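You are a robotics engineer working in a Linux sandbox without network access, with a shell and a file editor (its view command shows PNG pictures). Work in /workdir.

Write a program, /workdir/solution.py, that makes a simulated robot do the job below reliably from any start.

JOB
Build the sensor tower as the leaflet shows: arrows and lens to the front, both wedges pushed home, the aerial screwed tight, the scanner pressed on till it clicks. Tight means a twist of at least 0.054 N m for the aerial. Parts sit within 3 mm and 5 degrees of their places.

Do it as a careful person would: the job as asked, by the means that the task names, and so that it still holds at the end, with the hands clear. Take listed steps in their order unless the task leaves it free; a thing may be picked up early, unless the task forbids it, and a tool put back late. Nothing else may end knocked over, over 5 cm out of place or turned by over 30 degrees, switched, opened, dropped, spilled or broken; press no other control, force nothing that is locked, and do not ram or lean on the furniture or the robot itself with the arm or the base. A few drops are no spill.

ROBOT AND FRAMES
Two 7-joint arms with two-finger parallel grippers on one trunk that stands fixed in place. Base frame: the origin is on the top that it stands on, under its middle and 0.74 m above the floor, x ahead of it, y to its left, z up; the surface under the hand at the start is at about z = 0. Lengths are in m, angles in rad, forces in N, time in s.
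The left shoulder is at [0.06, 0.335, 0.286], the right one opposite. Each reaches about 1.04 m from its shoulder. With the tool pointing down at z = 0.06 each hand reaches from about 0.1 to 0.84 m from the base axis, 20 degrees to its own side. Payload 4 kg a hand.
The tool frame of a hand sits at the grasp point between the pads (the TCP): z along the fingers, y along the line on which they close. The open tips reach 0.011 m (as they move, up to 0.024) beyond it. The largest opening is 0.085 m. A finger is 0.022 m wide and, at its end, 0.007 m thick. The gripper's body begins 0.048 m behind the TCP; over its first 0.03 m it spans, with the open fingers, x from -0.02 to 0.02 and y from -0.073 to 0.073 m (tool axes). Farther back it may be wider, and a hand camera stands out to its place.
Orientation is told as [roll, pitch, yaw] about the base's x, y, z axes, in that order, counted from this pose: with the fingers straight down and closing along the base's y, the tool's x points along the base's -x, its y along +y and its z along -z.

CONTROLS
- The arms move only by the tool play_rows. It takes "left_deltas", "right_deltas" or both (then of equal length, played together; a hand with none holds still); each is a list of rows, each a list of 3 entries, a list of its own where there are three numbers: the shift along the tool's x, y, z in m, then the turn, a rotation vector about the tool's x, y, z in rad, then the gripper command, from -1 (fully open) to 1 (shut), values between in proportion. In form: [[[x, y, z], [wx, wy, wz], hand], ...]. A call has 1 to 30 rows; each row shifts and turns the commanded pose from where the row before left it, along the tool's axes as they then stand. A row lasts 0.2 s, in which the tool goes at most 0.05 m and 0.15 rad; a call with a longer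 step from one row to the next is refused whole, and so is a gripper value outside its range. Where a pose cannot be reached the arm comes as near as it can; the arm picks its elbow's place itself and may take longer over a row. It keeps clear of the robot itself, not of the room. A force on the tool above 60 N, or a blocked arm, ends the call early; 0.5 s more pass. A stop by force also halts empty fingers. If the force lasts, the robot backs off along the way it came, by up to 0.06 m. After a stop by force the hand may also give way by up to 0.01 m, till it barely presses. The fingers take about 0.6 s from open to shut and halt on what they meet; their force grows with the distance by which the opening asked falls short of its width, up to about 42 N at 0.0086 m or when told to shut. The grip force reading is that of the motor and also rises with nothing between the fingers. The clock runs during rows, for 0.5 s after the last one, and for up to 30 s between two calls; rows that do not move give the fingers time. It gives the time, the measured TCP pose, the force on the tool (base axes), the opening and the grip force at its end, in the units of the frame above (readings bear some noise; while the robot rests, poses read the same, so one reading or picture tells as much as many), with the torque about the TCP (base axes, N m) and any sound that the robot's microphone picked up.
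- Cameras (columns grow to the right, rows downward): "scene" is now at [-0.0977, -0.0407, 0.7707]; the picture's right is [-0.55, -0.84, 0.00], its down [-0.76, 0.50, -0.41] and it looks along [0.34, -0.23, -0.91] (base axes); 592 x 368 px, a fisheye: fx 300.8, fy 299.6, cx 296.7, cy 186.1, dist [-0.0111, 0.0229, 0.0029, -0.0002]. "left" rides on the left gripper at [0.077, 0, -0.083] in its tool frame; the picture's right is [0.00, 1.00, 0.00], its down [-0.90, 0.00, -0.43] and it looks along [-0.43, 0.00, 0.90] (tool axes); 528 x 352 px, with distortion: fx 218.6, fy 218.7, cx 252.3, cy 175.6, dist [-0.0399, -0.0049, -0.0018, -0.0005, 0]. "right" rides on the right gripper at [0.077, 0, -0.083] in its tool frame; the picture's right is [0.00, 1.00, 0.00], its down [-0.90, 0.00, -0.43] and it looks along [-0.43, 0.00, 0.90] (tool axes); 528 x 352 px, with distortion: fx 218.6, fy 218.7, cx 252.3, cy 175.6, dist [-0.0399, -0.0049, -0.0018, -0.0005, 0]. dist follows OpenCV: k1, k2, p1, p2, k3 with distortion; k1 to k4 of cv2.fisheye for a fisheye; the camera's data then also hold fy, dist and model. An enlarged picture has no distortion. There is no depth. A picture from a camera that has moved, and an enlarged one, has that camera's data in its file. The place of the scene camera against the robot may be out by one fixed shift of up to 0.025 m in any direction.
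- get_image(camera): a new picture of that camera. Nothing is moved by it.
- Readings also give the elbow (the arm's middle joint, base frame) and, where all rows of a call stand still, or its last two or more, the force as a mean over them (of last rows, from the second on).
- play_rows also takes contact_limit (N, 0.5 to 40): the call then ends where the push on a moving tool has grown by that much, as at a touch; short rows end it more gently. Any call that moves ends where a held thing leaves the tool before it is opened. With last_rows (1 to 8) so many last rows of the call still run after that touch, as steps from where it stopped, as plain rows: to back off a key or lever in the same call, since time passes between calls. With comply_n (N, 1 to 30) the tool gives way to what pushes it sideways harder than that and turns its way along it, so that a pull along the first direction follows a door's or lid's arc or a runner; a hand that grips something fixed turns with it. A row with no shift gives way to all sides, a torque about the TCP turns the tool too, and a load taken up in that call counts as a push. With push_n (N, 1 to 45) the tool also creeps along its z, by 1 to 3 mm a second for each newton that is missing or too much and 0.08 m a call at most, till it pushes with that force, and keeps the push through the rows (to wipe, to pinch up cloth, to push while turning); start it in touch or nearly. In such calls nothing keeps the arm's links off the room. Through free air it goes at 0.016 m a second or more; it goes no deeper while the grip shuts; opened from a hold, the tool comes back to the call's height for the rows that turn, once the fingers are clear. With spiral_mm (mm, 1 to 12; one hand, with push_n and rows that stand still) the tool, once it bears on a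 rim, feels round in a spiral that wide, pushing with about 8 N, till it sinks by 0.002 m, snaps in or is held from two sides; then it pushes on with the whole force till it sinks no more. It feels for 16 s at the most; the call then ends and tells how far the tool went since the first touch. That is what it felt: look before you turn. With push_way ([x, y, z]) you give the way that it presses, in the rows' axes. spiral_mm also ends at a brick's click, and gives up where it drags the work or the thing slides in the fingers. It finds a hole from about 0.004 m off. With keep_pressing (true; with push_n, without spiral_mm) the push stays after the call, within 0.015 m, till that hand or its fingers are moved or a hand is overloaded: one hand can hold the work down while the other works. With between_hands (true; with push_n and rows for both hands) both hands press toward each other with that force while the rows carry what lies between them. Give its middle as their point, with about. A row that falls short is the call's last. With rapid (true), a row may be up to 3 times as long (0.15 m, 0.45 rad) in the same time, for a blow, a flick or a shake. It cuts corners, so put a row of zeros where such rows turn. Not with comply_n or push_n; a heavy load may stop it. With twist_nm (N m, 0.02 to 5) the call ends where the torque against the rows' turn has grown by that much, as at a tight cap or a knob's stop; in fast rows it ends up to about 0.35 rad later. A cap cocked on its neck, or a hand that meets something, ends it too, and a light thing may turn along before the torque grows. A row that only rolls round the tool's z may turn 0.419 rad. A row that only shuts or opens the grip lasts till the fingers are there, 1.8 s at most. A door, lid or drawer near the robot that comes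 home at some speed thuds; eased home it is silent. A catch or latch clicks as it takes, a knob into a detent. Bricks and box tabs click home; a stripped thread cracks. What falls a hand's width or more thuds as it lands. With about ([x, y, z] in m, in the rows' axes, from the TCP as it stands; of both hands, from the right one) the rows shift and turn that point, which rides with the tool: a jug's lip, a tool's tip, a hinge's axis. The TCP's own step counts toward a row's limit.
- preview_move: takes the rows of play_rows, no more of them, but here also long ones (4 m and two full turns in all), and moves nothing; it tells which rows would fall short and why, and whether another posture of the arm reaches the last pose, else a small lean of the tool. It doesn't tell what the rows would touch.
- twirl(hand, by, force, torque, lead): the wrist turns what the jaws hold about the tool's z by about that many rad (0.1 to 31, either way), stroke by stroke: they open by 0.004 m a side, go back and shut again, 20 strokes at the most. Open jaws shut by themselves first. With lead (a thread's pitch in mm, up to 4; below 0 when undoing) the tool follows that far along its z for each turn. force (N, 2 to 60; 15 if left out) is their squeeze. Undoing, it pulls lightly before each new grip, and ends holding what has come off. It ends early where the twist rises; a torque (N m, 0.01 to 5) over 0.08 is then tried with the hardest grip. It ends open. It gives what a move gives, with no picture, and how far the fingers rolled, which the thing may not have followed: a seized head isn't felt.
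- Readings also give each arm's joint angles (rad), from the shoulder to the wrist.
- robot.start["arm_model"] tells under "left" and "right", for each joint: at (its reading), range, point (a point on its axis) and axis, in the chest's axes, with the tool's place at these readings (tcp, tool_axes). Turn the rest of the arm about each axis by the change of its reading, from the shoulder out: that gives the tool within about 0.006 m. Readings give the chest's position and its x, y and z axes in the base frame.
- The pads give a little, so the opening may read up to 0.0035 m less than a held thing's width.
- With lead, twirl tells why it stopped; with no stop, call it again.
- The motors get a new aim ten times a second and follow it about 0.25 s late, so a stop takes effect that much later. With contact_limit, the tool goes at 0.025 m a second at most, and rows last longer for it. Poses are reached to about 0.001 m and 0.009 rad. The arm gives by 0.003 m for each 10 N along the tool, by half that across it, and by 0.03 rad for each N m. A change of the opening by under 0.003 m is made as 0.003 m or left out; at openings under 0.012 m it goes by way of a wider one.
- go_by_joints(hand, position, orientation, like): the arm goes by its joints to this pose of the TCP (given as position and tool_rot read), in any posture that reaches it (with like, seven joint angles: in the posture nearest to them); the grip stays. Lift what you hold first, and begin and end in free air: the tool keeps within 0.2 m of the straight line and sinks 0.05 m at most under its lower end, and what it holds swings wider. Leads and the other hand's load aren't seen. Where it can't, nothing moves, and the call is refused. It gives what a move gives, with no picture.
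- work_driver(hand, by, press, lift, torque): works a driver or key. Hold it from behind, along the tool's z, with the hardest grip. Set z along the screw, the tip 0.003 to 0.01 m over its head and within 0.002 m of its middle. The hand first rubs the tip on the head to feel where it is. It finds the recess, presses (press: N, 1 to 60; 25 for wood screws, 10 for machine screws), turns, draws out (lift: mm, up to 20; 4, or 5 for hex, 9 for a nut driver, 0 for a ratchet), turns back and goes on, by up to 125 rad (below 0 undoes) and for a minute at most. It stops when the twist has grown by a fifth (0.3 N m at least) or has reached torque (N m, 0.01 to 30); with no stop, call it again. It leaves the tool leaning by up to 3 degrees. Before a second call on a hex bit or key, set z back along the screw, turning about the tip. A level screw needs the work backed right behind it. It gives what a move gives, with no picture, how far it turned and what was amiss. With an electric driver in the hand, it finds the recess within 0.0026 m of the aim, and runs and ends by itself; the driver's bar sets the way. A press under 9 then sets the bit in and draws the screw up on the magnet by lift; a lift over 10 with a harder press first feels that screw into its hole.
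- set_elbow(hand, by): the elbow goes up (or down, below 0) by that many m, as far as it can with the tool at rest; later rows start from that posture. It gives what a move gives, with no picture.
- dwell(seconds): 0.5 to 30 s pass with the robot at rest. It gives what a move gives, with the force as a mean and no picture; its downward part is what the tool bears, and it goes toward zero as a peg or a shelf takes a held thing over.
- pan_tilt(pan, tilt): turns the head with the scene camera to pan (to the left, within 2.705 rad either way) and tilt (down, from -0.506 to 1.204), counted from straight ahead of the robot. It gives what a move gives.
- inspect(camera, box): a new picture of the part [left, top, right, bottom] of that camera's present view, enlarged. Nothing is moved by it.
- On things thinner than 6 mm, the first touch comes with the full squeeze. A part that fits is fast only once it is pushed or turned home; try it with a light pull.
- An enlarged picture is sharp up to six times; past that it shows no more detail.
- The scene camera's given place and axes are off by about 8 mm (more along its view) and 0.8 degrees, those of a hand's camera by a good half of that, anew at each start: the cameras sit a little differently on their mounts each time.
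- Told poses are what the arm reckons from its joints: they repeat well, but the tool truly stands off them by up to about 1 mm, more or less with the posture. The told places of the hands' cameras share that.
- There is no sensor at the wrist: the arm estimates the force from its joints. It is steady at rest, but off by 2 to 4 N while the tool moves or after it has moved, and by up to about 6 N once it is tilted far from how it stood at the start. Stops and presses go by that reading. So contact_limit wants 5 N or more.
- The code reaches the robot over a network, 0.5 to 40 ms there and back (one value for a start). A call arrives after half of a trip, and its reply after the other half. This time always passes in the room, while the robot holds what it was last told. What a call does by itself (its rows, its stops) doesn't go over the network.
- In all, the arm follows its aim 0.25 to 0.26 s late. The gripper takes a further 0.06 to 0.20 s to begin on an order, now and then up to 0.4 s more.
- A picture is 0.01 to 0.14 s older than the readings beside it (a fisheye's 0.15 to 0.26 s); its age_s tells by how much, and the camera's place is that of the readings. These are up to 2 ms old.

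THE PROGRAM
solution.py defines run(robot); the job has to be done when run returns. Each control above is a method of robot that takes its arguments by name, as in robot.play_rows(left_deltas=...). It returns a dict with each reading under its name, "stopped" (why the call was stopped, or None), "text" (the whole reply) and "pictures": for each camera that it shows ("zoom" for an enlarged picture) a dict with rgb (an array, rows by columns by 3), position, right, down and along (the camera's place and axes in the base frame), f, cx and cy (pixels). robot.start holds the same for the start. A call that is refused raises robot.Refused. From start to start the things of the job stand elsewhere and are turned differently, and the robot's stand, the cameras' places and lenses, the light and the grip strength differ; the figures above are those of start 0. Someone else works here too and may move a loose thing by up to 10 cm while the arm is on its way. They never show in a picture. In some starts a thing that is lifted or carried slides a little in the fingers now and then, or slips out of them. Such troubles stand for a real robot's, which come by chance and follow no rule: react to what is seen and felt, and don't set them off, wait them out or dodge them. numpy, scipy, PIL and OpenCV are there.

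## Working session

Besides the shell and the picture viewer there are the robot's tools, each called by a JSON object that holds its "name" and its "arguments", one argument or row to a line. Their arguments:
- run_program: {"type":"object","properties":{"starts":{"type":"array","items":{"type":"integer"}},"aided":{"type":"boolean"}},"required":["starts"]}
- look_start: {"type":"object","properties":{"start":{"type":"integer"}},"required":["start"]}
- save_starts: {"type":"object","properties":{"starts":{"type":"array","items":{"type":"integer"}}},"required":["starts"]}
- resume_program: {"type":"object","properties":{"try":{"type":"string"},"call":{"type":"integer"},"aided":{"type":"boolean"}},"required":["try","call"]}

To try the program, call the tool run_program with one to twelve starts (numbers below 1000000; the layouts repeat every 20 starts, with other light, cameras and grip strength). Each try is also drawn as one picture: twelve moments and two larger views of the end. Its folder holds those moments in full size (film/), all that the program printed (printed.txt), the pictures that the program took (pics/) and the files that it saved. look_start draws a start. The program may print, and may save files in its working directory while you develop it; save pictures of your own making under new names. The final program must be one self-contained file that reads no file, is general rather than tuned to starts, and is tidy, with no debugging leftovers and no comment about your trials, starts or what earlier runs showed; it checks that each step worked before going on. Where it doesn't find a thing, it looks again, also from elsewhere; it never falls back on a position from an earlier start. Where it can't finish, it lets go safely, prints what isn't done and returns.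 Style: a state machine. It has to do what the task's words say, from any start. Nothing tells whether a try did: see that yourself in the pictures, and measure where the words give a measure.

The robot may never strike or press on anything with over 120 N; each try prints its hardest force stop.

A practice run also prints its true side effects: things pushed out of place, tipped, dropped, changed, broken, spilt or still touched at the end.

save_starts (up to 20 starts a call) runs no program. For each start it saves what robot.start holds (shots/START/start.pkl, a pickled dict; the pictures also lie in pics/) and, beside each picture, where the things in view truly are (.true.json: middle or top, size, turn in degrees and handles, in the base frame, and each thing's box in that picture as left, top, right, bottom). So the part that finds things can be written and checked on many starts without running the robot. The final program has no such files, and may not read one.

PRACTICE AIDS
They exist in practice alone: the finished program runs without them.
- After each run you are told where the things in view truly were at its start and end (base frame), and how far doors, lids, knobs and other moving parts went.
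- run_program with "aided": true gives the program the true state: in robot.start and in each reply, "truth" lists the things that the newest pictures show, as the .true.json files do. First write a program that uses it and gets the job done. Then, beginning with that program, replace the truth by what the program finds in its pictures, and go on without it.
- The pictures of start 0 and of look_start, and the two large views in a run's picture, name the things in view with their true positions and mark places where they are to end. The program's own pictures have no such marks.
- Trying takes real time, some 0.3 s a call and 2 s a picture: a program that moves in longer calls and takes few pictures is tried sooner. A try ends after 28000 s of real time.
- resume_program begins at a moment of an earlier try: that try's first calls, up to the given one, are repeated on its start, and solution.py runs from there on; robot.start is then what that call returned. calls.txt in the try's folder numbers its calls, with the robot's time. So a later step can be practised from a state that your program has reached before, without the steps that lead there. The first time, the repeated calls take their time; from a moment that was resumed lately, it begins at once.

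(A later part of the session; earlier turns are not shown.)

```bash
cd /workdir/dev; wc -l *.py; cat hdr.py a_geom.py b_parts.py
```

```text
  257 a_geom.py
  195 b_parts.py
  247 c_vision.py
  185 d_arm.py
   16 dbg.py
   32 e1.py
   36 e2.py
   46 e3.py
   63 e4.py
    8 e5.py
   43 e6.py
  257 e_world.py
   14 hdr.py
   42 kin0.py
   56 lib0.py
   29 meas.py
   92 vis1.py
 1618 total
import collections
import functools
import heapq
import itertools
import math

import cv2
import numpy as np
from scipy import ndimage
from scipy.optimize import least_squares
from scipy.sparse.csgraph import shortest_path
from scipy.spatial.transform import Rotation


# ---------------------------------------------------------------- geometry
# A pose is a 4x4 matrix. Shapes are drawn in mm; everything else is in m.

MM = 0.001
DEG = math.pi / 180
UP = np.array([0.0, 0.0, 1.0])
HERE = np.eye(4)


def pose(at=(0, 0, 0), turn=(0, 0, 0)):
    """A pose from a place and a rotation vector."""
    return frame(at, cv2.Rodrigues(np.array(turn, float))[0])


def frame(at, axes):
    T = np.eye(4)
    T[:3, :3], T[:3, 3] = axes, at
    return T


def shift(x=0.0, y=0.0, z=0.0):
    return frame((x, y, z), np.eye(3))


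def turn(x=0.0, y=0.0, z=0.0):
    return pose(turn=(x, y, z))


def flat(x, y, z, yaw):
    return pose((x, y, z), (0, 0, yaw))


def inv(T):
    return frame(-T[:3, :3].T @ T[:3, 3], T[:3, :3].T)


def apply(T, points):
    return np.asarray(points) @ T[:3, :3].T + T[:3, 3]


def rotvec(T):
    return Rotation.from_matrix(T[:3, :3]).as_rotvec()


def offset(A, B):
    """The shift and the turn from pose A to pose B, in A's axes."""
    D = inv(A) @ B
    return np.r_[D[:3, 3], rotvec(D)]


def moved(T, by):
    """The pose that lies at this offset from T."""
    return T @ pose(by[:3], by[3:])


def apart(A, B):
    """The distance and the angle between two poses."""
    by = offset(A, B)
    return np.linalg.norm(by[:3]), np.linalg.norm(by[3:])


def yaw_of(T):
    return math.atan2(T[1, 0], T[0, 0])


def lean_of(T):
    return math.acos(np.clip(T[2, 2], -1, 1))


def wrap(angle):
    return (angle + math.pi) % (2 * math.pi) - math.pi


def unit(v):
    return v / (np.linalg.norm(v, axis=-1, keepdims=True) + 1e-12)


def bare(points):
    """Points as balls of no size."""
    return np.c_[points, np.zeros(len(points))]


def rect(x0, x1, y0, y1, radius=0.0):
    if not radius:
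        return [(x0, y0), (x1, y0), (x1, y1), (x0, y1)]
    r = radius
    centres = [(x1 - r, y0 + r), (x1 - r, y1 - r), (x0 + r, y1 - r), (x0 + r, y0 + r)]
    return [(x + r * math.cos(a), y + r * math.sin(a)) for k, (x, y) in enumerate(centres)
            for a in np.linspace(k - 1, k, 5) * math.pi / 2]


def disc(radius, x=0.0, y=0.0, sides=32):
    return [(x + radius * math.sin(a), y + radius * math.cos(a))
            for a in np.arange(sides) * 2 * math.pi / sides]


def mirrored(half):
    """A whole outline from its half at x > 0."""
    return list(half) + [(-x, y) for x, y in reversed(half) if x]


class Prism:
    """An outline with holes, drawn out along the x, y or z axis; with no depth it is a print."""

    AXES = {"z": np.eye(3), "y": np.eye(3)[:, [0, 2, 1]], "x": np.eye(3)[:, [1, 2, 0]]}

    def __init__(self, colour, outline, low, high, axis="z", holes=(), bevel=0.0):
        self.colour, self.axes, self.bevel = colour, self.AXES[axis], bevel * MM
        self.low, self.high, self.solid = low * MM, high * MM, high > low
        self.rings = []
        for k, ring in enumerate([outline, *holes]):
            anticlockwise = cv2.contourArea(np.float32(ring), True) > 0
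            self.rings.append(MM * np.array(ring if anticlockwise == (k == 0) else ring[::-1], float))
        self.starts = np.vstack(self.rings)
        self.ends = np.vstack([np.roll(ring, -1, 0) for ring in self.rings])
        self.box = np.c_[[self.starts.min(0), self.starts.max(0)], [self.low, self.high]]

    def edges(self):
        """Rows of: start, end, the normals of the two faces, bevel, whether it lies in a smooth face."""
        rows = []
        for ring in self.rings:
            run = unit(np.roll(ring, -1, 0) - ring)
            out = np.c_[run[:, 1], -run[:, 0], np.zeros(len(ring))]
            for i, (a, b) in enumerate(zip(ring, np.roll(ring, -1, 0))):
                if not self.solid:
                    rows.append([*a, self.high, *b, self.high, *UP, *unit(UP + 1e-3 * out[i]), 0, 0])
                    continue
                rows.append([*a, self.high, *b, self.high, *UP, *out[i], self.bevel, 0])
                rows.append([*a, self.low, *b, self.low, *-UP, *out[i], self.bevel, 0])
                convex = run[i - 1, 0] * run[i, 1] > run[i - 1, 1] * run[i, 0]
                smooth = run[i - 1] @ run[i] > 0.85
                rows.append([*a, self.low, *a, self.high, *out[i - 1], *out[i],
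                             self.bevel * (convex and not smooth), smooth])
        rows = np.array(rows, float)
        rows[:, :12] = (rows[:, :12].reshape(-1, 3) @ self.axes.T).reshape(-1, 12)
        return rows

    def skin(self, spacing):
        """Evenly spread rows of a point on the faces and its normal."""
        def spread(a, b):
            n = max(1, round(np.linalg.norm(b - a) / spacing))
            return np.linspace(a, b, 2 * n + 1)[1::2]

        grid = np.array(list(itertools.product(*(spread(*self.box[:, k]) for k in (0, 1)))))
        caps = [(self.high, UP), (self.low, -UP)][:1 + self.solid]
        rows = [[*p, z, *normal] for p in grid[self.covers(grid)] for z, normal in caps]
        if self.solid:
            run = self.ends - self.starts
            passed = np.cumsum(np.linalg.norm(run, axis=1))
            for s in spread(0.0, passed[-1]):
                k = np.searchsorted(passed, s)
                way = unit(run[k])
                rows += [[*self.ends[k] - way * (passed[k] - s), z, way[1], -way[0], 0]
                         for z in spread(self.low, self.high)]
        return (np.reshape(rows, (-1, 3)) @ self.axes.T).reshape(-1, 6)

    def covers(self, flat_points):
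        """Which points of the outline's plane lie in the outline."""
        p, a, b = flat_points[:, None], self.starts, self.ends
        spans = (a[:, 1] > p[..., 1]) != (b[:, 1] > p[..., 1])
        x = a[:, 0] + (p[..., 1] - a[:, 1]) * (b[:, 0] - a[:, 0]) / (b[:, 1] - a[:, 1] + 1e-15)
        return (spans & (p[..., 0] < x)).sum(1) % 2 == 1

    def distance(self, points, radii):
        """How far these balls are from the prism; below 0 where they reach into it."""
        p = points @ self.axes
        beyond = np.maximum(self.box[0] - p, p - self.box[1])
        gap = np.linalg.norm(np.maximum(beyond, 0), axis=1) - radii
        near = np.flatnonzero(gap < 0.03)
        if len(near):
            run, to = self.ends - self.starts, p[near, None, :2] - self.starts
            along = np.clip((to * run).sum(2) / (run * run).sum(1), 0, 1)
            side = np.linalg.norm(to - along[..., None] * run, axis=2).min(1)
            both = np.c_[np.where(self.covers(p[near, :2]), -side, side), beyond[near, 2]]
            gap[near] = np.linalg.norm(np.maximum(both, 0), axis=1) + np.minimum(both.max(1), 0) - radii[near]
        return gap

    def blocks(self, points, eye):
        """Which lines of sight from the points to the eye pass through this prism."""
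        def side(origin, way, q):
            return way[..., 0] * (q[..., 1] - origin[..., 1]) - way[..., 1] * (q[..., 0] - origin[..., 0])

        hit = np.zeros(len(points), bool)
        p = points @ self.axes
        sight = eye @ self.axes - p
        t = (self.box[:, None] - p) / np.where(np.abs(sight) < 1e-9, 1e-9, sight)
        enter, leave = np.maximum(t.min(0).max(1), 0), np.minimum(t.max(0).min(1), 1)
        near = np.flatnonzero(enter <= leave)
        if len(near):
            u, v = ((p[near, :2] + sight[near, :2] * at[near, None])[:, None] for at in (enter, leave))
            a, b = self.starts, self.ends
            crosses = (side(a, b - a, u) * side(a, b - a, v) < 0) & (side(u, v - u, a) * side(u, v - u, b) < 0)
            hit[near] = crosses.any(1) | self.covers((u + v)[:, 0] / 2)
        return hit


class Shape:
    """A thing made of prisms; the first one gives its main colour."""

    def __init__(self, *prisms):
        self.prisms, self.colour = prisms, prisms[0].colour
        rows = np.vstack([prism.edges() for prism in prisms])
        self.a, self.b, self.n1, self.n2 = (rows[:, k:k + 3] for k in (0, 3, 6, 9))
        self.bevel, self.smooth = rows[:, 12], rows[:, 13] > 0
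        self.box = np.array([np.minimum(self.a, self.b).min(0), np.maximum(self.a, self.b).max(0)])
        self.middle, self.radius = self.box.mean(0), np.linalg.norm(np.ptp(self.box, axis=0)) / 2
        self.corners = np.array(list(itertools.product(*self.box.T)))

    def skin(self):
        """Points spread over the faces, their normals and their colours."""
        rows = [prism.skin(min(self.radius / 7, np.ptp(prism.box, axis=0).max() / (5 if prism.solid else 12)))
                for prism in self.prisms]
        colours = np.concatenate([[prism.colour] * len(r) for prism, r in zip(self.prisms, rows)])
        return *np.hsplit(np.vstack(rows), 2), colours

    def wire(self):
        """Points on the edges, one in each cell of a 6 mm grid."""
        edge, part = self.along_edges(4 * MM)
        points = np.vstack([self.a, self.a[edge] + (self.b - self.a)[edge] * part[:, None]])
        return points[np.unique(np.round(points / (6 * MM)), axis=0, return_index=True)[1]]

    def distance(self, points, radii):
        return np.min([prism.distance(points, radii) for prism in self.prisms if prism.solid], axis=0)

    def blocks(self, points, eye):
        return np.any([prism.blocks(points, eye) for prism in self.prisms], axis=0)

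    def along_edges(self, spacing):
        """Evenly spread places on the edges, as edge numbers and fractions."""
        counts = np.maximum(1, np.round(np.linalg.norm(self.b - self.a, axis=1) / spacing)).astype(int)
        edge = np.repeat(np.arange(len(counts)), counts)
        return edge, (np.arange(len(edge)) - (np.cumsum(counts) - counts)[edge] + 0.5) / counts[edge]

    def outline(self, spacing, eye):
        """Points on the edges that show from the eye, the edges' directions, the ways out of the thing,
        and which points lie on the silhouette."""
        edge, part = self.along_edges(spacing)
        run = self.b[edge] - self.a[edge]
        length = np.linalg.norm(run, axis=1)
        point, run = self.a[edge] + run * part[:, None], unit(run)
        n1, n2, sight = self.n1[edge], self.n2[edge], unit(eye - point)
        face1, face2 = (n1 * sight).sum(1) > 0, (n2 * sight).sum(1) > 0
        rim = face1 != face2
        mid, across = unit(n1 + n2), unit(np.cross(run, sight))
        across *= np.where((across * np.where(rim[:, None], mid, n2 - n1)).sum(1) < 0, -1, 1)[:, None]
        inset = mid / (mid * n1).sum(1, keepdims=True)
        rounded = point + self.bevel[edge, None] * (np.where(rim[:, None], across, mid) - inset)
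        sparse = np.diff(np.floor(np.cumsum(np.minimum(length / spacing, 1))), prepend=0) > 0
        shows = np.where(self.smooth[edge], rim, face1 | face2) & sparse
        shows[shows] = ~self.blocks((point + 0.25 * MM * (mid + sight))[shows], eye)
        return rounded[shows], run[shows], across[shows], rim[shows]


def block(x0, x1, y0, y1, z0, z1, colour="grey"):
    return Prism(colour, rect(x0, x1, y0, y1), z0, z1)


# ---------------------------------------------------------------- the kit
# Each shape has its foot at z = 0 and its front towards -y.

BASE = Shape(
    Prism("blue", rect(-95, 95, -85, 85, 10), 4, 16, bevel=0.3,
          holes=[rect(x - 6.9, x + 6.9, y - 12.75, y + 12.75) for x in (-45, 45) for y in (-21.1, 21.1)]),
    Prism("black", rect(-25.6, 25.6, -18.6, 18.6), 16, 21.5, holes=[rect(-22.6, 22.6, -15.6, 15.6)]),
    Prism("cream", mirrored([(0, -82), (9, -70), (3.2, -70), (3.2, -60)]), 16.05, 16.05))
GYRO = Shape(
    Prism("red", rect(-22, 22, -15, 15), 0, 22, bevel=1.0),
    Prism("white", mirrored([(0, -11), (9, 2), (3.1, 2), (3.1, 11.3)]), 22.05, 22.05))
WALL = Shape(Prism("blue", mirrored(
    [(9.1, 12), (9.1, 1.5), (10.6, 0), (31.4, 0), (32.9, 1.5), (32.9, 12), (64, 12), (64, 81.8), (53.1, 81.8),
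     (51.9, 80.6), (51.9, 46.5), (38.1, 46.5), (38.1, 80.6), (36.9, 81.8), (17.9, 81.8), (17.9, 114.8),
     (15.9, 116.8)]), -6.3, 6.3, "y", holes=[rect(-7, 7, 93.5, 104)], bevel=0.3))
PANEL_HALF = [(36.9, 0), (38.1, 1.2), (38.1, 35.5), (51.9, 35.5), (51.9, 1.2), (53.1, 0), (64, 0), (64, 69.6)]
REAR = Shape(Prism("blue", mirrored(PANEL_HALF), -6.3, 6.3, "y", holes=[rect(-22, 22, 40, 56.2, 3)], bevel=0.3))
FRONT = Shape(Prism("blue", mirrored(PANEL_HALF + [(14.8, 69.6), (13.6, 68.4), (13.6, 39.5)]), -6.3, 6.3, "y",
                    bevel=0.3))
CAMERA = Shape(
    Prism("grey", mirrored([(19.8, -13), (19.8, -0.7), (13.1, -0.7), (13.1, 13.05), (19.8, 13.05), (19.8, 18)]),
          0, 28.6, bevel=0.8),
    Prism("black", disc(8, 0, 11.5, 24), -18, -13, "y", bevel=0.8))
ROOF = Shape(
    Prism("blue", rect(-80, 80, -62, 62, 8), 0, 12, bevel=0.3,
          holes=[rect(x - 6.95, x + 6.95, -18.65, 18.65) for x in (-45, 45)]),
    Prism("black", disc(15.15), 12, 23.5, bevel=1.2),
    Prism("brass", disc(5.85, 56, 46, 6), 12, 15.5),
    Prism("brass", disc(3, 56, 46, 16), 15.5, 24.3, bevel=1.0))
WEDGE = Shape(Prism("yellow", [(18, 0), (18, 26), (4.1, 26), (4.1, 9.8), (-8.9, 9.8), (-18, 6), (-18, 1.5), (-16, 0)],
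                    -6.3, 6.3, "y", bevel=0.8))
AERIAL = Shape(
    Prism("black", disc(5.8, sides=24), 13, 38, bevel=1.0),
    Prism("black", disc(4.1, sides=16), 38, 62),
    Prism("black", disc(3.6, sides=16), 62, 85, bevel=2.0),
    Prism("brass", disc(6.8, sides=24), 0, 13, bevel=0.5))
SCANNER = Shape(
    Prism("black", disc(27), 0, 22.2, holes=[disc(15.4)]),
    Prism("black", disc(24.3), 22.2, 46.5, bevel=3.0),
    Prism("orange", disc(24.6), 24.1, 27.2))
HOLDER = Shape(
    block(-90, 90, -100, 100, 0, 12, "wood"),
    *(block(-51, 21, y + side - 4, y + side + 4, 12, 34, "wood") for y in (-75, -25, 25, 75) for side in (-11, 11)))
LEAFLET = Shape(Prism("white", [(-96.5, 0), (96.5, 0), (96.5, 3), (45, 265), (42, 265)], -210, 210, "x"))
TABLE = Shape(Prism("table", rect(-400, 400, -600, 600), 0, 0))


# The gripper, in the tool frame. The balls (x, y, z, radius) go round its body, its cameras and the wrist.
FULL_GAP = 0.085
DOWN = frame((0, 0, 0), np.diag([-1.0, 1.0, -1.0]))
HAND_BALLS = MM * np.array(
    [(0, y, -68, 21) for y in (-20, 0, 20)] + [(0, 0, z, 41) for z in (-112, -135)]
    + [(0, 0, z, 46) for z in range(-160, -300, -27)] + [(82, y, -98, 23) for y in (-8, 8)]
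    + [(50, 0, -105, 20), (-42, 0, -100, 23)] + [(62, y, -154, 24) for y in (-28, 0, 28)], float)


def protrusion(gap):
    """How far the fingertips reach beyond the TCP at this opening."""
    return math.sqrt(0.05715 ** 2 - (gap / 2 - 0.0055) ** 2) - 0.0325


@functools.lru_cache(None)
def fingers(gap_mm):
    """Both fingers at this opening."""
    y, tip, shut = gap_mm / 2, protrusion(gap_mm * MM) / MM, 1 - gap_mm * MM / FULL_GAP
    knuckle = [(y + 2, tip - 37.5), (y + 14, tip - 37.5), (y + 31, tip - 47), (69 - 8 * shut, 26 * shut - 86),
               (64 - 6 * shut, 22 * shut - 94), (8, -90), (8, -72)]
    outlines = [(rect(y, y + 7, tip - 37.5, tip), 11), (rect(y + 7, y + 13, tip - 37.5, tip - 6.5), 7.5),
                (knuckle, 18), (knuckle, 6)]
    return Shape(*(Prism("black", [(side * a, b) for a, b in outline], -half, half, "x")
                   for outline, half in outlines for side in (-1, 1)))


class Grip:
    """A way to hold a part: the middle of the pads' touch, the width between them, how far the fingertips
    go beyond that middle (all in mm), and the tool's axes."""

    def __init__(self, at, width, depth, axes, cost):
        self.touch, self.width, self.cost = np.array(at) * MM, width * MM, cost
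        self.T = shift(*self.touch) @ axes @ shift(z=depth * MM - protrusion(self.width))


def from_above(at, width, depth, yaws=(0, 180), leans=(0, 12, -12, 24, -24, 36, -36), cost=0.0):
    return [Grip(at, width, depth, turn(z=yaw * DEG) @ turn(y=lean * DEG) @ DOWN, cost)
            for yaw in yaws for lean in leans]


def all_round(at, width, depth, axis):
    """The grips that close along this axis of the part, from every side."""
    onto = {"x": turn(z=90 * DEG), "y": HERE, "z": turn(x=90 * DEG)}[axis]
    return [Grip(at, width, depth, onto @ turn(y=lean * DEG) @ turn(z=flip * DEG) @ DOWN, 0.5)
            for lean in ROUND for flip in (0, 180)]


def resting(shape, up):
    """The pose of a shape that lies on z = 0 with its middle over the origin and this side of it up."""
    R = frame((0, 0, 0), Rotation.align_vectors([UP], [up])[0].as_matrix())
    return shift(*-apply(R, shape.middle)[:2], -apply(R, shape.a)[:, 2].min()) @ R


ROUND = range(0, 360, 15)
SIDES = [(0, 1, 0), (0, -1, 0), (1, 0, 0), (-1, 0, 0), (0, 0, -1)]
STEEPEST = 52 * DEG


class Kind:
    """What is the same for all parts of one kind.

    grips: those it can be built in with; shifts: further ones, good for moving it or turning it over;
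    entries: the distances (mm) from its seat at which it meets what takes it; way: its way in;
    turns: the yaws at which it looks the same; sides: those that may be up when it has fallen."""

    def __init__(self, shape, grips, shifts, entries, way=(0, 0, -1), turns=(0,), sides=SIDES):
        self.shape, self.grips, self.shifts = shape, grips, shifts
        self.entries, self.way = np.array(entries) * MM, np.array(way, float)
        self.turns, self.round = [turn(z=yaw * DEG) for yaw in turns], len(turns) > 2
        self.rests = [resting(shape, up) for up in [UP, *sides]]

    def all_grips(self):
        """The grips with which nothing but the pads touches the part."""
        def free(grip):
            hand = np.vstack([HAND_BALLS, bare(fingers(round(grip.width / MM) + 2).wire)])
            return self.shape.distance(apply(grip.T, hand[:, :3]), hand[:, 3]).min() > 0
        return self.grips + [grip for grip in self.shifts if free(grip)]

    def usable(self, T, grip):
        """Whether this grip can be had on a part that lies on the table at T."""
        tool = T @ grip.T
        return (lean_of(tool @ DOWN) < STEEPEST
                and apply(tool, fingers(round(grip.width / MM)).wire)[:, 2].min() > 0.7 * MM)

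    def turnings(self):
        """For each way to lie, how often the part has to be put down anew before it stands upright."""
        usable = np.array([[any(self.usable(rest @ S, grip) for S in (self.turns if self.round else [HERE]))
                            for grip in self.all_grips] for rest in self.rests])
        return shortest_path(np.float64(usable @ usable.T), indices=0)


KINDS = {
    "gyro": Kind(
        GYRO, from_above((0, 0, 16), 30, 6.5) + from_above((0, 0, 16), 44, 6.5, (90, 270)),
        [grip for axis, width in zip("xyz", (44, 30, 22)) for grip in all_round((0, 0, 11), width, 1.5, axis)],
        [5.5]),
    "wall": Kind(
        WALL, from_above((0, 0, 107), 12.6, 14),
        all_round((0, 0, 100), 35.8, -3.5, "x") + all_round((0, 0, 100), 35.8, 4, "x")
        + [grip for x in (-50, 0, 50) for grip in all_round((x, 0, 30), 12.6, 10, "y")],
        [12], turns=(0, 180)),
    "rear panel": Kind(
        REAR, from_above((0, 0, 60), 12.6, 18),
        [grip for x in (-48, 48) for grip in all_round((x, 0, 53), 12.6, 9, "y")]
        + [grip for x in (-25, 25) for depth in (-3.5, 4) for grip in all_round((x, 0, 34.8), 69.6, depth, "z")],
        [70, 34.5], turns=(0, 180)),
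    "front panel": Kind(
        FRONT, from_above((0, 0, 33), 12.6, 7.5, leans=[0])
        + from_above((22, 0, 58), 12.6, 11, cost=0.7) + from_above((-22, 0, 58), 12.6, 11, cost=0.7),
        [grip for x in (-48, 48) for grip in all_round((x, 0, 53), 12.6, 9, "y")]
        + [grip for x in (-25, 25) for depth in (-3.5, 4) for grip in all_round((x, 0, 34.8), 69.6, depth, "z")],
        [70, 34.5], turns=(0, 180)),
    "camera": Kind(
        CAMERA, from_above((0, 2.5, 25), 31, 4),
        all_round((0, -3, 14.3), 39.6, 3, "x") + all_round((0, 2, 14.3), 28.6, 3, "z"), [30]),
    "roof": Kind(ROOF, from_above((0, 0, 19), 30.3, 5.3, ROUND, [0]), [], [35], sides=[]),
    "wedge": Kind(
        WEDGE, from_above((16.5, 0, 16), 12.6, 9),
        all_round((10, 0, 11), 12.6, 1.5, "y") + all_round((11, 0, 13), 26, -3.5, "z")
        + all_round((11, 0, 22), 13.9, -3.5, "x") + all_round((0, 0, 4), 36, -3.5, "x"),
        [22.1], way=(-1, 0, 0), sides=SIDES[:3] + [(0.67, 0, -0.74)]),
    "aerial": Kind(
        AERIAL, from_above((0, 0, 32), 11.6, 7, [0], [0]), all_round((0, 0, 26), 11.6, -3.5, "y"),
        [8.8], turns=ROUND, sides=[(1, 0, 0.04)]),
    "scanner": Kind(
        SCANNER, from_above((0, 0, 37), 48.6, 8), all_round((0, 0, 15), 54, 3, "y"),
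        [11.5], turns=ROUND, sides=[(1, 0, 0), (0, 0, -1)]),
}

# The leaflet's steps in their order: name, kind, place on the base, what takes it, place on the holder.
STEPS = [
    ("gyro module", "gyro", shift(z=0.016), ["base"], None),
    ("left wall", "wall", flat(-0.045, 0, 0.004, 90 * DEG), ["base"], shift(-0.015, 0.075, 0.012)),
    ("right wall", "wall", flat(0.045, 0, 0.004, 90 * DEG), ["base"], shift(-0.015, 0.025, 0.012)),
    ("rear panel", "rear panel", shift(0, 0.045, 0.016), ["left wall", "right wall"], shift(-0.015, -0.025, 0.012)),
    ("front panel", "front panel", shift(0, -0.045, 0.016), ["left wall", "right wall"],
     shift(-0.015, -0.075, 0.012)),
    ("camera", "camera", shift(0, -0.0512, 0.0555), ["front panel"], None),
    ("roof", "roof", shift(z=0.0858), ["left wall", "right wall"], None),
    ("left wedge", "wedge", flat(-0.0472, 0, 0.0978, 180 * DEG), ["left wall"], None),
    ("right wedge", "wedge", flat(0.0472, 0, 0.0978, 0), ["right wall"], None),
    ("aerial", "aerial", shift(0.056, 0.046, 0.1013), ["roof"], shift(0.077, 0.05, 0.012)),
    ("scanner", "scanner", shift(z=0.0978), ["roof"], None),
]
```

```bash
cd /workdir/dev; cat c_vision.py d_arm.py
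```

```text
# ---------------------------------------------------------------- vision
# "Items" are lists of (shape, pose). "Hiders" are items that may stand in the way of the view.

# Ranges of log(red/green), log(green/blue) and log(brightness), counted from those of the table top.
COLOURS = {
    "blue": ((-9, 0.1), (-9, -0.36), (-9, 9)),
    "red": ((0.14, 9), (-0.45, 0.08), (-9, 9)),
    "yellow": ((-0.2, 0.36), (0.4, 9), (-9, 9)),
    "cream": ((-0.15, 0.3), (-0.05, 9), (-0.9, 9)),
    "brass": ((0.05, 0.7), (0.22, 9), (-9, 9)),
    "orange": ((0.2, 9), (0.0, 9), (-9, 9)),
    "wood": ((0.09, 0.5), (0.08, 0.55), (-9, 9)),
    "black": ((-0.25, 0.2), (-0.42, 0.2), (-9, -0.65)),
    "white": ((-0.15, 0.12), (-0.3, 0.1), (-0.5, 9)),
    "grey": ((-0.12, 0.06), (-0.25, -0.035), (-0.7, 9)),
}
Fit = collections.namedtuple("Fit", "T weight support")


def placed(items, T):
    return [(shape, T @ P) for shape, P in items]


def hidden(points, eye, hiders):
    """Which points a hider keeps from the eye."""
    hit = np.zeros(len(points), bool)
    sight = points - eye
    for shape, T in hiders:
        to = apply(T, shape.middle) - eye
        along = np.clip(sight @ to / (sight * sight).sum(1), 0, 1)
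        near = ~hit & (np.linalg.norm(sight * along[:, None] - to, axis=1) < shape.radius)
        if near.any():
            back = inv(T)
            hit[near] = shape.blocks(apply(back, points[near]), apply(back, eye))
    return hit


class View:
    """An undistorted picture and the pose of its camera."""

    def __init__(self, picture, mount=HERE):
        self.rgb = np.float32(picture["rgb"])
        axes = np.array([picture["right"], picture["down"], picture["along"]], float).T
        self.told = frame(picture["position"], Rotation.from_matrix(axes).as_matrix())
        self.f, self.centre = picture["f"], np.array([picture["cx"], picture["cy"]])
        self.size = np.array(self.rgb.shape[1::-1])
        self.maps = {}
        self.set_mount(mount)

    def set_mount(self, mount):
        self.T = self.told @ mount
        self.eye = self.T[:3, 3]

    def local(self, points):
        return (points - self.eye) @ self.T[:3, :3]

    def project(self, points):
        local = self.local(points)
        return self.centre + self.f * local[..., :2] / np.maximum(local[..., 2:], 1e-3)

    def shows(self, points):
        uv = self.project(points)
        return np.all((uv > 3) & (uv < self.size - 4), axis=-1)

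    def cast(self, uv, height):
        """The points at this height that these pixels show."""
        rays = np.c_[(uv - self.centre) / self.f, np.ones(len(uv))] @ self.T[:3, :3].T
        return self.eye + rays * (height - self.eye[2]) / np.minimum(rays[:, 2:], -1e-3)

    def scale(self, point):
        """The size of a pixel at this point."""
        return np.linalg.norm(point - self.eye) / self.f

    def tones(self):
        """Two hues and the brightness, counted from those of the table top nearby."""
        log = np.log(cv2.GaussianBlur(self.rgb, (0, 0), 1.0) + 4)
        tones = np.dstack([log[..., 0] - log[..., 1], log[..., 1] - log[..., 2], log.mean(2)])
        usual = np.float32([0.08, 0.15, 4.9])
        pale = tones[np.all(np.abs(tones - usual) < (0.2, 0.2, 0.7), axis=2)]
        pale = np.vstack([pale, np.tile(usual, (500, 1))])
        tones -= np.median(pale[pale[:, 2] >= np.median(pale[:, 2])], axis=0)
        small = tones[::8, ::8]
        bare = np.float32(np.all(np.abs(small) < (0.08, 0.07, 0.9), axis=2))
        total = cv2.GaussianBlur(np.dstack([small * bare[..., None], bare]), (0, 0), 7)
        return tones - cv2.resize(total[..., :3] / (total[..., 3:] + 0.02), tuple(self.size))

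    def colour(self, name):
        """A map from -1 to 1 of where this colour is."""
        if name not in self.maps:
            low, high = np.float32(COLOURS[name]).T
            soft = np.float32([0.04, 0.02 if name == "grey" else 0.05, 0.15])
            self.maps[name] = np.clip((np.minimum(self.tones - low, high - self.tones) / soft).min(2), -1, 1)
        return self.maps[name]

    def covered(self, items):
        """A mask of the pixels that these things take up."""
        mask = np.zeros(self.rgb.shape[:2], np.uint8)
        for shape, T in items:
            for prism in shape.prisms:
                ends = [np.c_[prism.rings[0], np.full(len(prism.rings[0]), z)] for z in (prism.low, prism.high)]
                points = apply(T, np.vstack(ends) @ prism.axes.T)
                if self.local(points)[:, 2].min() > 0.005:
                    cv2.fillConvexPoly(mask, cv2.convexHull(np.int32(self.project(points))), 1)
        return cv2.dilate(mask, np.ones((5, 5), np.uint8)) > 0

    def edges(self, items, hiders=(), spacing=6):
        """Points on the edges that show, the ways out of the things there, and which are on a silhouette."""
        found = []
        for k, (shape, T) in enumerate(items):
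            eye = apply(inv(T), self.eye)
            point, run, out, rim = shape.outline(spacing * self.scale(apply(T, shape.middle)), eye)
            point, run, out = apply(T, point), run @ T[:3, :3].T, out @ T[:3, :3].T
            sight = unit(self.eye - point)
            good = self.shows(point) & (np.abs((run * sight).sum(1)) < 0.96)
            good[good] = ~hidden((point + MM * sight)[good], self.eye, [*items[:k], *items[k + 1:], *hiders])
            found.append((point[good], run[good], out[good], rim[good]))
        return [np.concatenate(column) for column in zip(*found)]

    def steps(self, uv, normal, reach):
        """The places and weights of the four clearest steps of colour across each of these pixels."""
        across = np.arange(-reach - 3, reach + 4, 1.0)
        profile = 0
        for aside in (-3, -1.5, 0, 1.5, 3):
            at = np.float32((uv + aside * normal[:, ::-1] * (1, -1))[:, None] + across[:, None] * normal[:, None])
            profile += cv2.remap(self.rgb, at[..., 0], at[..., 1], cv2.INTER_LINEAR, None, cv2.BORDER_REPLICATE) / 5
        slope = ndimage.gaussian_filter1d(profile, 1.0, axis=1, order=1)
        level = ndimage.gaussian_filter1d(profile, 2.0, axis=1)
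        hue = np.cross(slope, unit(level + 10))
        size = np.sqrt((slope ** 2).sum(2) + 3 * (hue ** 2).sum(2))
        a, b, c = size[:, 2:-4], size[:, 3:-3], size[:, 4:-2]
        contrast = b / (level[:, 3:-3].mean(2) + 30)
        weight = np.where((b > a) & (b >= c), contrast ** 2 / (contrast ** 2 + 0.04 ** 2), 0)
        at = across[3:-3] + np.clip(0.5 * (a - c) / (a - 2 * b + c - 1e-9), -0.5, 0.5)
        best = np.argsort(-weight, axis=1)[:, :4]
        return np.take_along_axis(at, best, 1), np.take_along_axis(weight, best, 1)

    def fit(self, items, start, slack, reach, hiders=()):
        """Moves the items' common frame from `start` till their edges lie on those of the picture.
        `slack` is how far it may be off in each of its six ways; `reach` how far off an edge is looked for."""
        T, slack = start, np.array(slack)
        weight, support = np.zeros((6, 6)), 0.0
        pixels = max(4.0, reach / self.scale(apply(start @ items[0][1], items[0][0].middle)))
        for span in np.geomspace(pixels, 3, 2 + int(math.log2(pixels / 3))).round():
            point, run, _, rim = self.edges(placed(items, T), hiders)
            if len(point) < 8:
                return Fit(start, np.zeros((6, 6)), 0.0)
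            uv, local = self.project(point), self.local(point)
            normal = unit(self.project(point + 1e-4 * run) - uv)[:, ::-1] * (1, -1)
            at, strength = self.steps(uv, normal, span)
            pull = np.c_[normal, -(normal * local[:, :2]).sum(1) / local[:, 2]] * self.f / local[:, 2:]
            pull = pull @ self.T[:3, :3].T @ T[:3, :3]
            J = np.c_[pull, np.cross(apply(inv(T), point), pull)]
            prior, step = np.diag(slack ** -2.0), np.zeros(6)
            for spread in np.geomspace(span / 2, max(0.7, span / 6), 10):
                share = strength * np.exp(-0.5 * ((at - (J @ step)[:, None]) / spread) ** 2)
                total = share.sum(1)
                trust = 0.3 * total / (total + 0.3) * strength.max(1) / spread ** 2
                weight = J.T @ (J * trust[:, None])
                wish = J.T @ (trust * (share * at).sum(1) / (total + 1e-9))
                step = np.linalg.solve(weight + prior, wish - prior @ offset(start, T))
            T = moved(T, step)
            support = np.average(np.minimum(total / 0.4, 1), weights=0.3 + rim)
        return Fit(T, weight, support)

    def probes(self, items, hiders=()):
        """Groups of (colour, points, weight): the faces that show, and a band round the first item."""
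        points, colours = [], []
        for k, (shape, T) in enumerate(items):
            point, normal, colour = shape.skin
            eye = apply(inv(T), self.eye)
            good = (normal * unit(eye - point)).sum(1) > 0.25
            good &= (colour != "grey") | (normal @ T[2, :3] > 0.7)
            point, colour = (point + 0.02 * MM * normal)[good], colour[good]
            good = ~shape.blocks(point, eye)
            good &= ~hidden(apply(T, point), self.eye, [*items[:k], *items[k + 1:], *hiders])
            points.append(apply(T, point[good]))
            colours.append(colour[good])
        points, colours = np.vstack(points), np.concatenate(colours)
        shape, T = items[0]
        groups = [(name, points[colours == name], 1.0 if name == shape.colour else 0.25)
                  for name in np.unique(colours) if np.sum(colours == name) >= 3]
        eye = apply(inv(T), self.eye)
        point, _, out, rim = shape.outline(shape.radius / 6, eye)
        band = (point + out * (2 * MM + shape.radius / 25))[rim]
        beyond = band + unit(band - eye) * 2 * shape.radius
        band = apply(T, band[~shape.blocks(beyond, eye)])
        return groups + [(shape.colour, band[~hidden(band, self.eye, [*items[1:], *hiders])], -0.7)]

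    def rate(self, groups, shifts, mask=None):
        """How well the colours suit the probes, from -1 to 1, at each of these shifts."""
        total = np.zeros(len(shifts))
        for name, points, weight in groups:
            points = points[::1 + len(points) // 120]
            if len(points):
                uv = np.float32(self.project(points + shifts[:, None]))
                found = self.colour(name) if mask is None else np.where(mask, np.float32(0), self.colour(name))
                total += weight * cv2.remap(found, uv[..., 0], uv[..., 1], cv2.INTER_LINEAR).mean(1)
        return total / sum(abs(weight) for _, _, weight in groups)

    def likeness(self, items, hiders=(), band=True):
        """How well the picture's colours suit the items where they stand, from -1 to 1."""
        groups = [(name, points[self.shows(points)], weight) for name, points, weight in self.probes(items, hiders)]
        groups = [group for group in groups if len(group[1]) >= 3 and (band or group[2] > 0)]
        return self.rate(groups, np.zeros((1, 3)))[0] if any(group[2] > 0 for group in groups) else 0.0

    def guesses(self, items, rests, yaws, allowed, mask, count):
        """The likeliest poses of the items, going by colour alone. `rests` are the ways they may lie."""
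        shape = items[0][0]
        marked = np.uint8((self.colour(shape.colour) > 0) & ~mask)
        marked = cv2.morphologyEx(marked, cv2.MORPH_OPEN, np.ones((3, 3), np.uint8))
        uv = np.argwhere(marked)[:, ::-1]
        pitch = min(max(2.5 * MM, shape.radius / 12), 8 * MM)
        rated = []
        for rest in rests:
            middle = apply(rest, shape.middle)
            spots = self.cast(uv, middle[2])[:, :2]
            spots = np.unique(np.round(spots[allowed(spots)] / pitch), axis=0)
            for group in patches(spots, int(shape.radius / 2 / pitch), (0.25 * shape.radius / pitch) ** 2):
                shifts = np.c_[(group - group.mean(0)) * pitch, np.zeros(len(group))]
                for yaw in yaws:
                    T = flat(*group.mean(0) * pitch, 0, yaw) @ shift(*-middle[:2]) @ rest
                    score = self.rate(self.probes(placed(items, T)), shifts, mask)
                    rated.append((score.max(), shift(*shifts[score.argmax()]) @ T))
        best = []
        for score, T in sorted(rated, key=lambda pair: -pair[0]):
            if len(best) == count or score < 0.1:
                break
            if all(gap > shape.radius / 2 or angle > 25 * DEG for gap, angle in (apart(T, B) for B in best)):
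                best.append(T)
        return best


def patches(cells, margin, least):
    """Splits grid cells into connected patches, each grown by a margin; small ones are left out."""
    if not len(cells):
        return []
    corner = cells.min(0) - margin - 1
    cells = np.int32(cells - corner)
    grid = np.zeros(cells.max(0) + margin + 2, bool)
    grid[tuple(cells.T)] = True
    labels, count = ndimage.label(ndimage.binary_dilation(grid, iterations=margin))
    sizes = ndimage.sum_labels(grid, labels, range(1, count + 1))
    found = [np.argwhere(labels == k + 1) + corner for k in np.argsort(-sizes)[:8] if sizes[k] >= least]
    return [patch[::1 + len(patch) // 4000] for patch in found]


# ---------------------------------------------------------------- the robot

LENS = frame((0.077, 0, -0.083), turn(y=-25.48 * DEG)[:3, :3] @ turn(z=90 * DEG)[:3, :3])
COLUMN = Shape(Prism("grey", disc(53), 0, 45), block(-70, 72, -23, 23, 45, 112),
               Prism("grey", [(12, 110), (-40, 110), (-200, 720), (-150, 720)], -23, 23, "y"))
STANDS = Shape(*(prism for y in (-330, 330)
                 for prism in (Prism("grey", disc(47, 60, y), 0, 240), block(13, 107, y - 62, y + 62, 240, 335))))


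def hand_at(T, gap):
    return [(fingers(round(gap / MM)), T)]


class Chain:
    """The kinematics of one arm, for many postures at once."""

    UPPER, FORE, WRIST = 0.4208, 0.3143, 0.3095
    MARGINS = np.array([0.1, 0.1, 0.1, 0.04, 0.1, 0.08, 0.2])

    def __init__(self, model, chest):
        self.zero, self.limits = np.array(model["at"]), np.array(model["range"]).T
        self.points, self.axes = apply(chest, model["point"]), unit(np.array(model["axis"]) @ chest[:3, :3].T)
        self.tool = chest @ frame(model["tcp"], Rotation.from_matrix(np.array(model["tool_axes"]).T).as_matrix())

    def forward(self, q):
        """The tool's poses, and a point on each joint's axis with that axis."""
        R, t = np.tile(np.eye(3), (len(q), 1, 1)), np.zeros((len(q), 3))
        points, axes = [], []
        for point, axis, angle in zip(self.points, self.axes, (q - self.zero).T):
            points.append(R @ point + t)
            axes.append(R @ axis)
            R = R @ Rotation.from_rotvec(angle[:, None] * axis).as_matrix()
            t = points[-1] - R @ point
        T = np.tile(HERE, (len(q), 1, 1))
        T[:, :3, :3], T[:, :3, 3] = R, t
        return T @ self.tool, np.stack(points, 1), np.stack(axes, 1)

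    def inverse(self, goals, swivel=0.0):
        """Elbow-up postures for these poses with the upper arm rolled by `swivel`, and which are reached."""
        goals = np.array(goals)
        wrist = goals[:, :3, 3] - self.WRIST * goals[:, :3, 2] - self.points[1]
        span = np.clip(np.linalg.norm(wrist, axis=1), 0.15, 0.73)
        q = np.zeros((len(goals), 7))
        q[:, 0] = np.arctan2(wrist[:, 1], wrist[:, 0]) * self.axes[0, 2]
        q[:, 1] = (np.arctan2(np.hypot(wrist[:, 0], wrist[:, 1]), wrist[:, 2])
                   - np.arccos((self.UPPER ** 2 + span ** 2 - self.FORE ** 2) / (2 * self.UPPER * span)))
        q[:, 2] = swivel
        q[:, 3] = np.arccos((span ** 2 - self.UPPER ** 2 - self.FORE ** 2) / (2 * self.UPPER * self.FORE))
        q[:, 5] = math.pi - q[:, 1] - q[:, 3]
        T, _, axes = self.forward(q)
        q[:, 6] = np.arctan2((np.cross(T[:, :3, 0], goals[:, :3, 0]) * axes[:, 6]).sum(1),
                             (T[:, :3, 0] * goals[:, :3, 0]).sum(1))
        free = [0, 1, 3, 4, 5, 6]
        for _ in range(14):
            T, points, axes = self.forward(q)
            twist = Rotation.from_matrix(goals[:, :3, :3] @ T[:, :3, :3].transpose(0, 2, 1)).as_rotvec()
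            error = np.c_[goals[:, :3, 3] - T[:, :3, 3], 0.3 * twist]
            if np.abs(error).max() < 1e-4:
                break
            J = np.concatenate([np.cross(axes, T[:, None, :3, 3] - points), 0.3 * axes], axis=2)[:, free]
            step = np.linalg.solve(J @ J.transpose(0, 2, 1) + 1e-5 * np.eye(6), J @ error[..., None])[..., 0]
            q[:, free] += step * np.minimum(1, 0.5 / (np.abs(step).max(1, keepdims=True) + 1e-9))
        q = wrap(q)
        inside = np.all((q > self.limits[0] + self.MARGINS) & (q < self.limits[1] - self.MARGINS), axis=1)
        return q, inside & (np.abs(error).max(1) < 1e-3)

    def links(self, q):
        """Balls round the upper arm and the forearm."""
        points = self.forward(q)[1]
        centres = np.vstack([np.linspace(points[:, a], points[:, b], 8)[2 if a == 1 else 1:].reshape(-1, 3)
                             for a, b in ((1, 3), (3, 5))])
        return np.c_[centres, np.full(len(centres), 0.06)]


class Arm:
    """One arm with its gripper and camera. `aim` is the pose that it was last told to take."""

    SWIVELS = (0.0, 0.5, -0.5)
    PARKED = np.array([0.0, -0.45, 0.0, 1.65, 0.0, 0.65, 0.0])

    def __init__(self, link, name):
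        self.link, self.name = link, name
        start = link.robot.start
        self.chain = Chain(start["arm_model"][name], frame(start["chest position"], np.array(start["chest axes"]).T))
        self.aim, self.mount = self.T, HERE
        self.grip = 1.0 if self.reading("grip_force") > 5 else 1 - 2 * min(self.gap / FULL_GAP, 1)

    def reading(self, key):
        return np.array(self.link.reply[f"{self.name}_{key}"])

    @property
    def T(self):
        axes = Rotation.from_euler("xyz", self.reading("tool_rot")).as_matrix()
        return frame(self.reading("position"), axes) @ DOWN

    @property
    def q(self):
        return self.reading("joint angles")

    @property
    def gap(self):
        return float(self.reading("finger_gap"))

    @property
    def force(self):
        return self.reading("ft_force")

    def play(self, rows, **options):
        """Plays rows of (offset, grip); true if they all ran."""
        rows = [[list(map(float, by[:3])), list(map(float, by[3:])), float(grip)] for by, grip in rows]
        for first in range(0, len(rows), 30):
            reply = self.link.call("play_rows", **{self.name + "_deltas": rows[first:first + 30]}, **options)
            if reply["stopped"] or {"push_n", "comply_n"} & set(options):
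                self.aim = self.T
                return not reply["stopped"]
        return True

    def glide(self, *legs, rest=0, **options):
        """Goes in straight lines; each leg is a pose and the step to take towards it in a row."""
        rows = []
        for goal, step in legs:
            start, whole = self.aim, offset(self.aim, goal)
            count = math.ceil(max(np.linalg.norm(whole[:3]) / step, np.linalg.norm(whole[3:]) / (3 * step), 1e-9))
            for k in range(count):
                following = moved(start, whole * (k + 1) / count)
                rows.append((offset(self.aim, following), self.grip))
                self.aim = following
        return self.play(rows + [(np.zeros(6), self.grip)] * rest, **options)

    def stand(self, rows, **options):
        return self.play([(np.zeros(6), self.grip)] * rows, **options)

    def set_gap(self, gap):
        self.grip = 1 - 2 * min(gap / FULL_GAP, 1)
        self.stand(1)

    def swing(self, q):
        """Goes by the joints to this posture; true if it got there."""
        goal = self.chain.forward(q[None])[0][0]
        angles = Rotation.from_matrix((goal @ DOWN)[:3, :3]).as_euler("xyz")
        reply = self.link.call("go_by_joints", hand=self.name, position=goal[:3, 3].tolist(),
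                               orientation=angles.tolist(), like=q.tolist())
        self.aim = self.T if reply["stopped"] else goal
        return not reply["stopped"]

    def look(self, points=None):
        """A picture from the hand, enlarged on these points."""
        return self.link.enlarge(self.name, self.T @ LENS @ self.mount, self.mount, points)


class Link:
    """The calls to the robot, with its last readings and what was heard."""

    def __init__(self, robot):
        self.robot, self.reply, self.heard = robot, robot.start, ""
        self.lenses = {name: (p["f"], np.array([p["cx"], p["cy"]]), np.array(p["rgb"].shape[1::-1]))
                       for name, p in robot.start["pictures"].items()}

    def call(self, control, **arguments):
        self.reply = getattr(self.robot, control)(**arguments)
        self.heard += str(self.reply.get("sound") or "")
        trace_call(self, control, arguments)  #DBG
        return self.reply

    def enlarge(self, camera, T, mount, points):
        """An undistorted picture round these points from the camera at T; with none, of all that it sees."""
        f, centre, size = self.lenses[camera]
        middle, half = size / 2, size / 2
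        if points is not None:
            local = apply(inv(T), points)
            uv = local[:, :2] / np.maximum(local[:, 2:], 0.02)
            if camera == "scene":
                radius = np.linalg.norm(uv, axis=1, keepdims=True) + 1e-9
                uv *= np.arctan(radius) / radius
            uv = np.clip(centre + f * uv, 0, size)
            middle = (uv.max(0) + uv.min(0)) / 2
            shape = np.ones(2) if camera == "scene" else size / size[1]
            half = np.minimum(shape * max(28, (np.ptp(uv, axis=0) / shape).max() / 2 + 6), size / 2)
            middle = np.clip(middle, half, size - half)
        box = np.r_[middle - half, middle + half].round().astype(int).tolist()
        view = View(self.robot.inspect(camera=camera, box=box)["pictures"]["zoom"], mount)
        trace_view(self, camera, view)  #DBG
        return view
```

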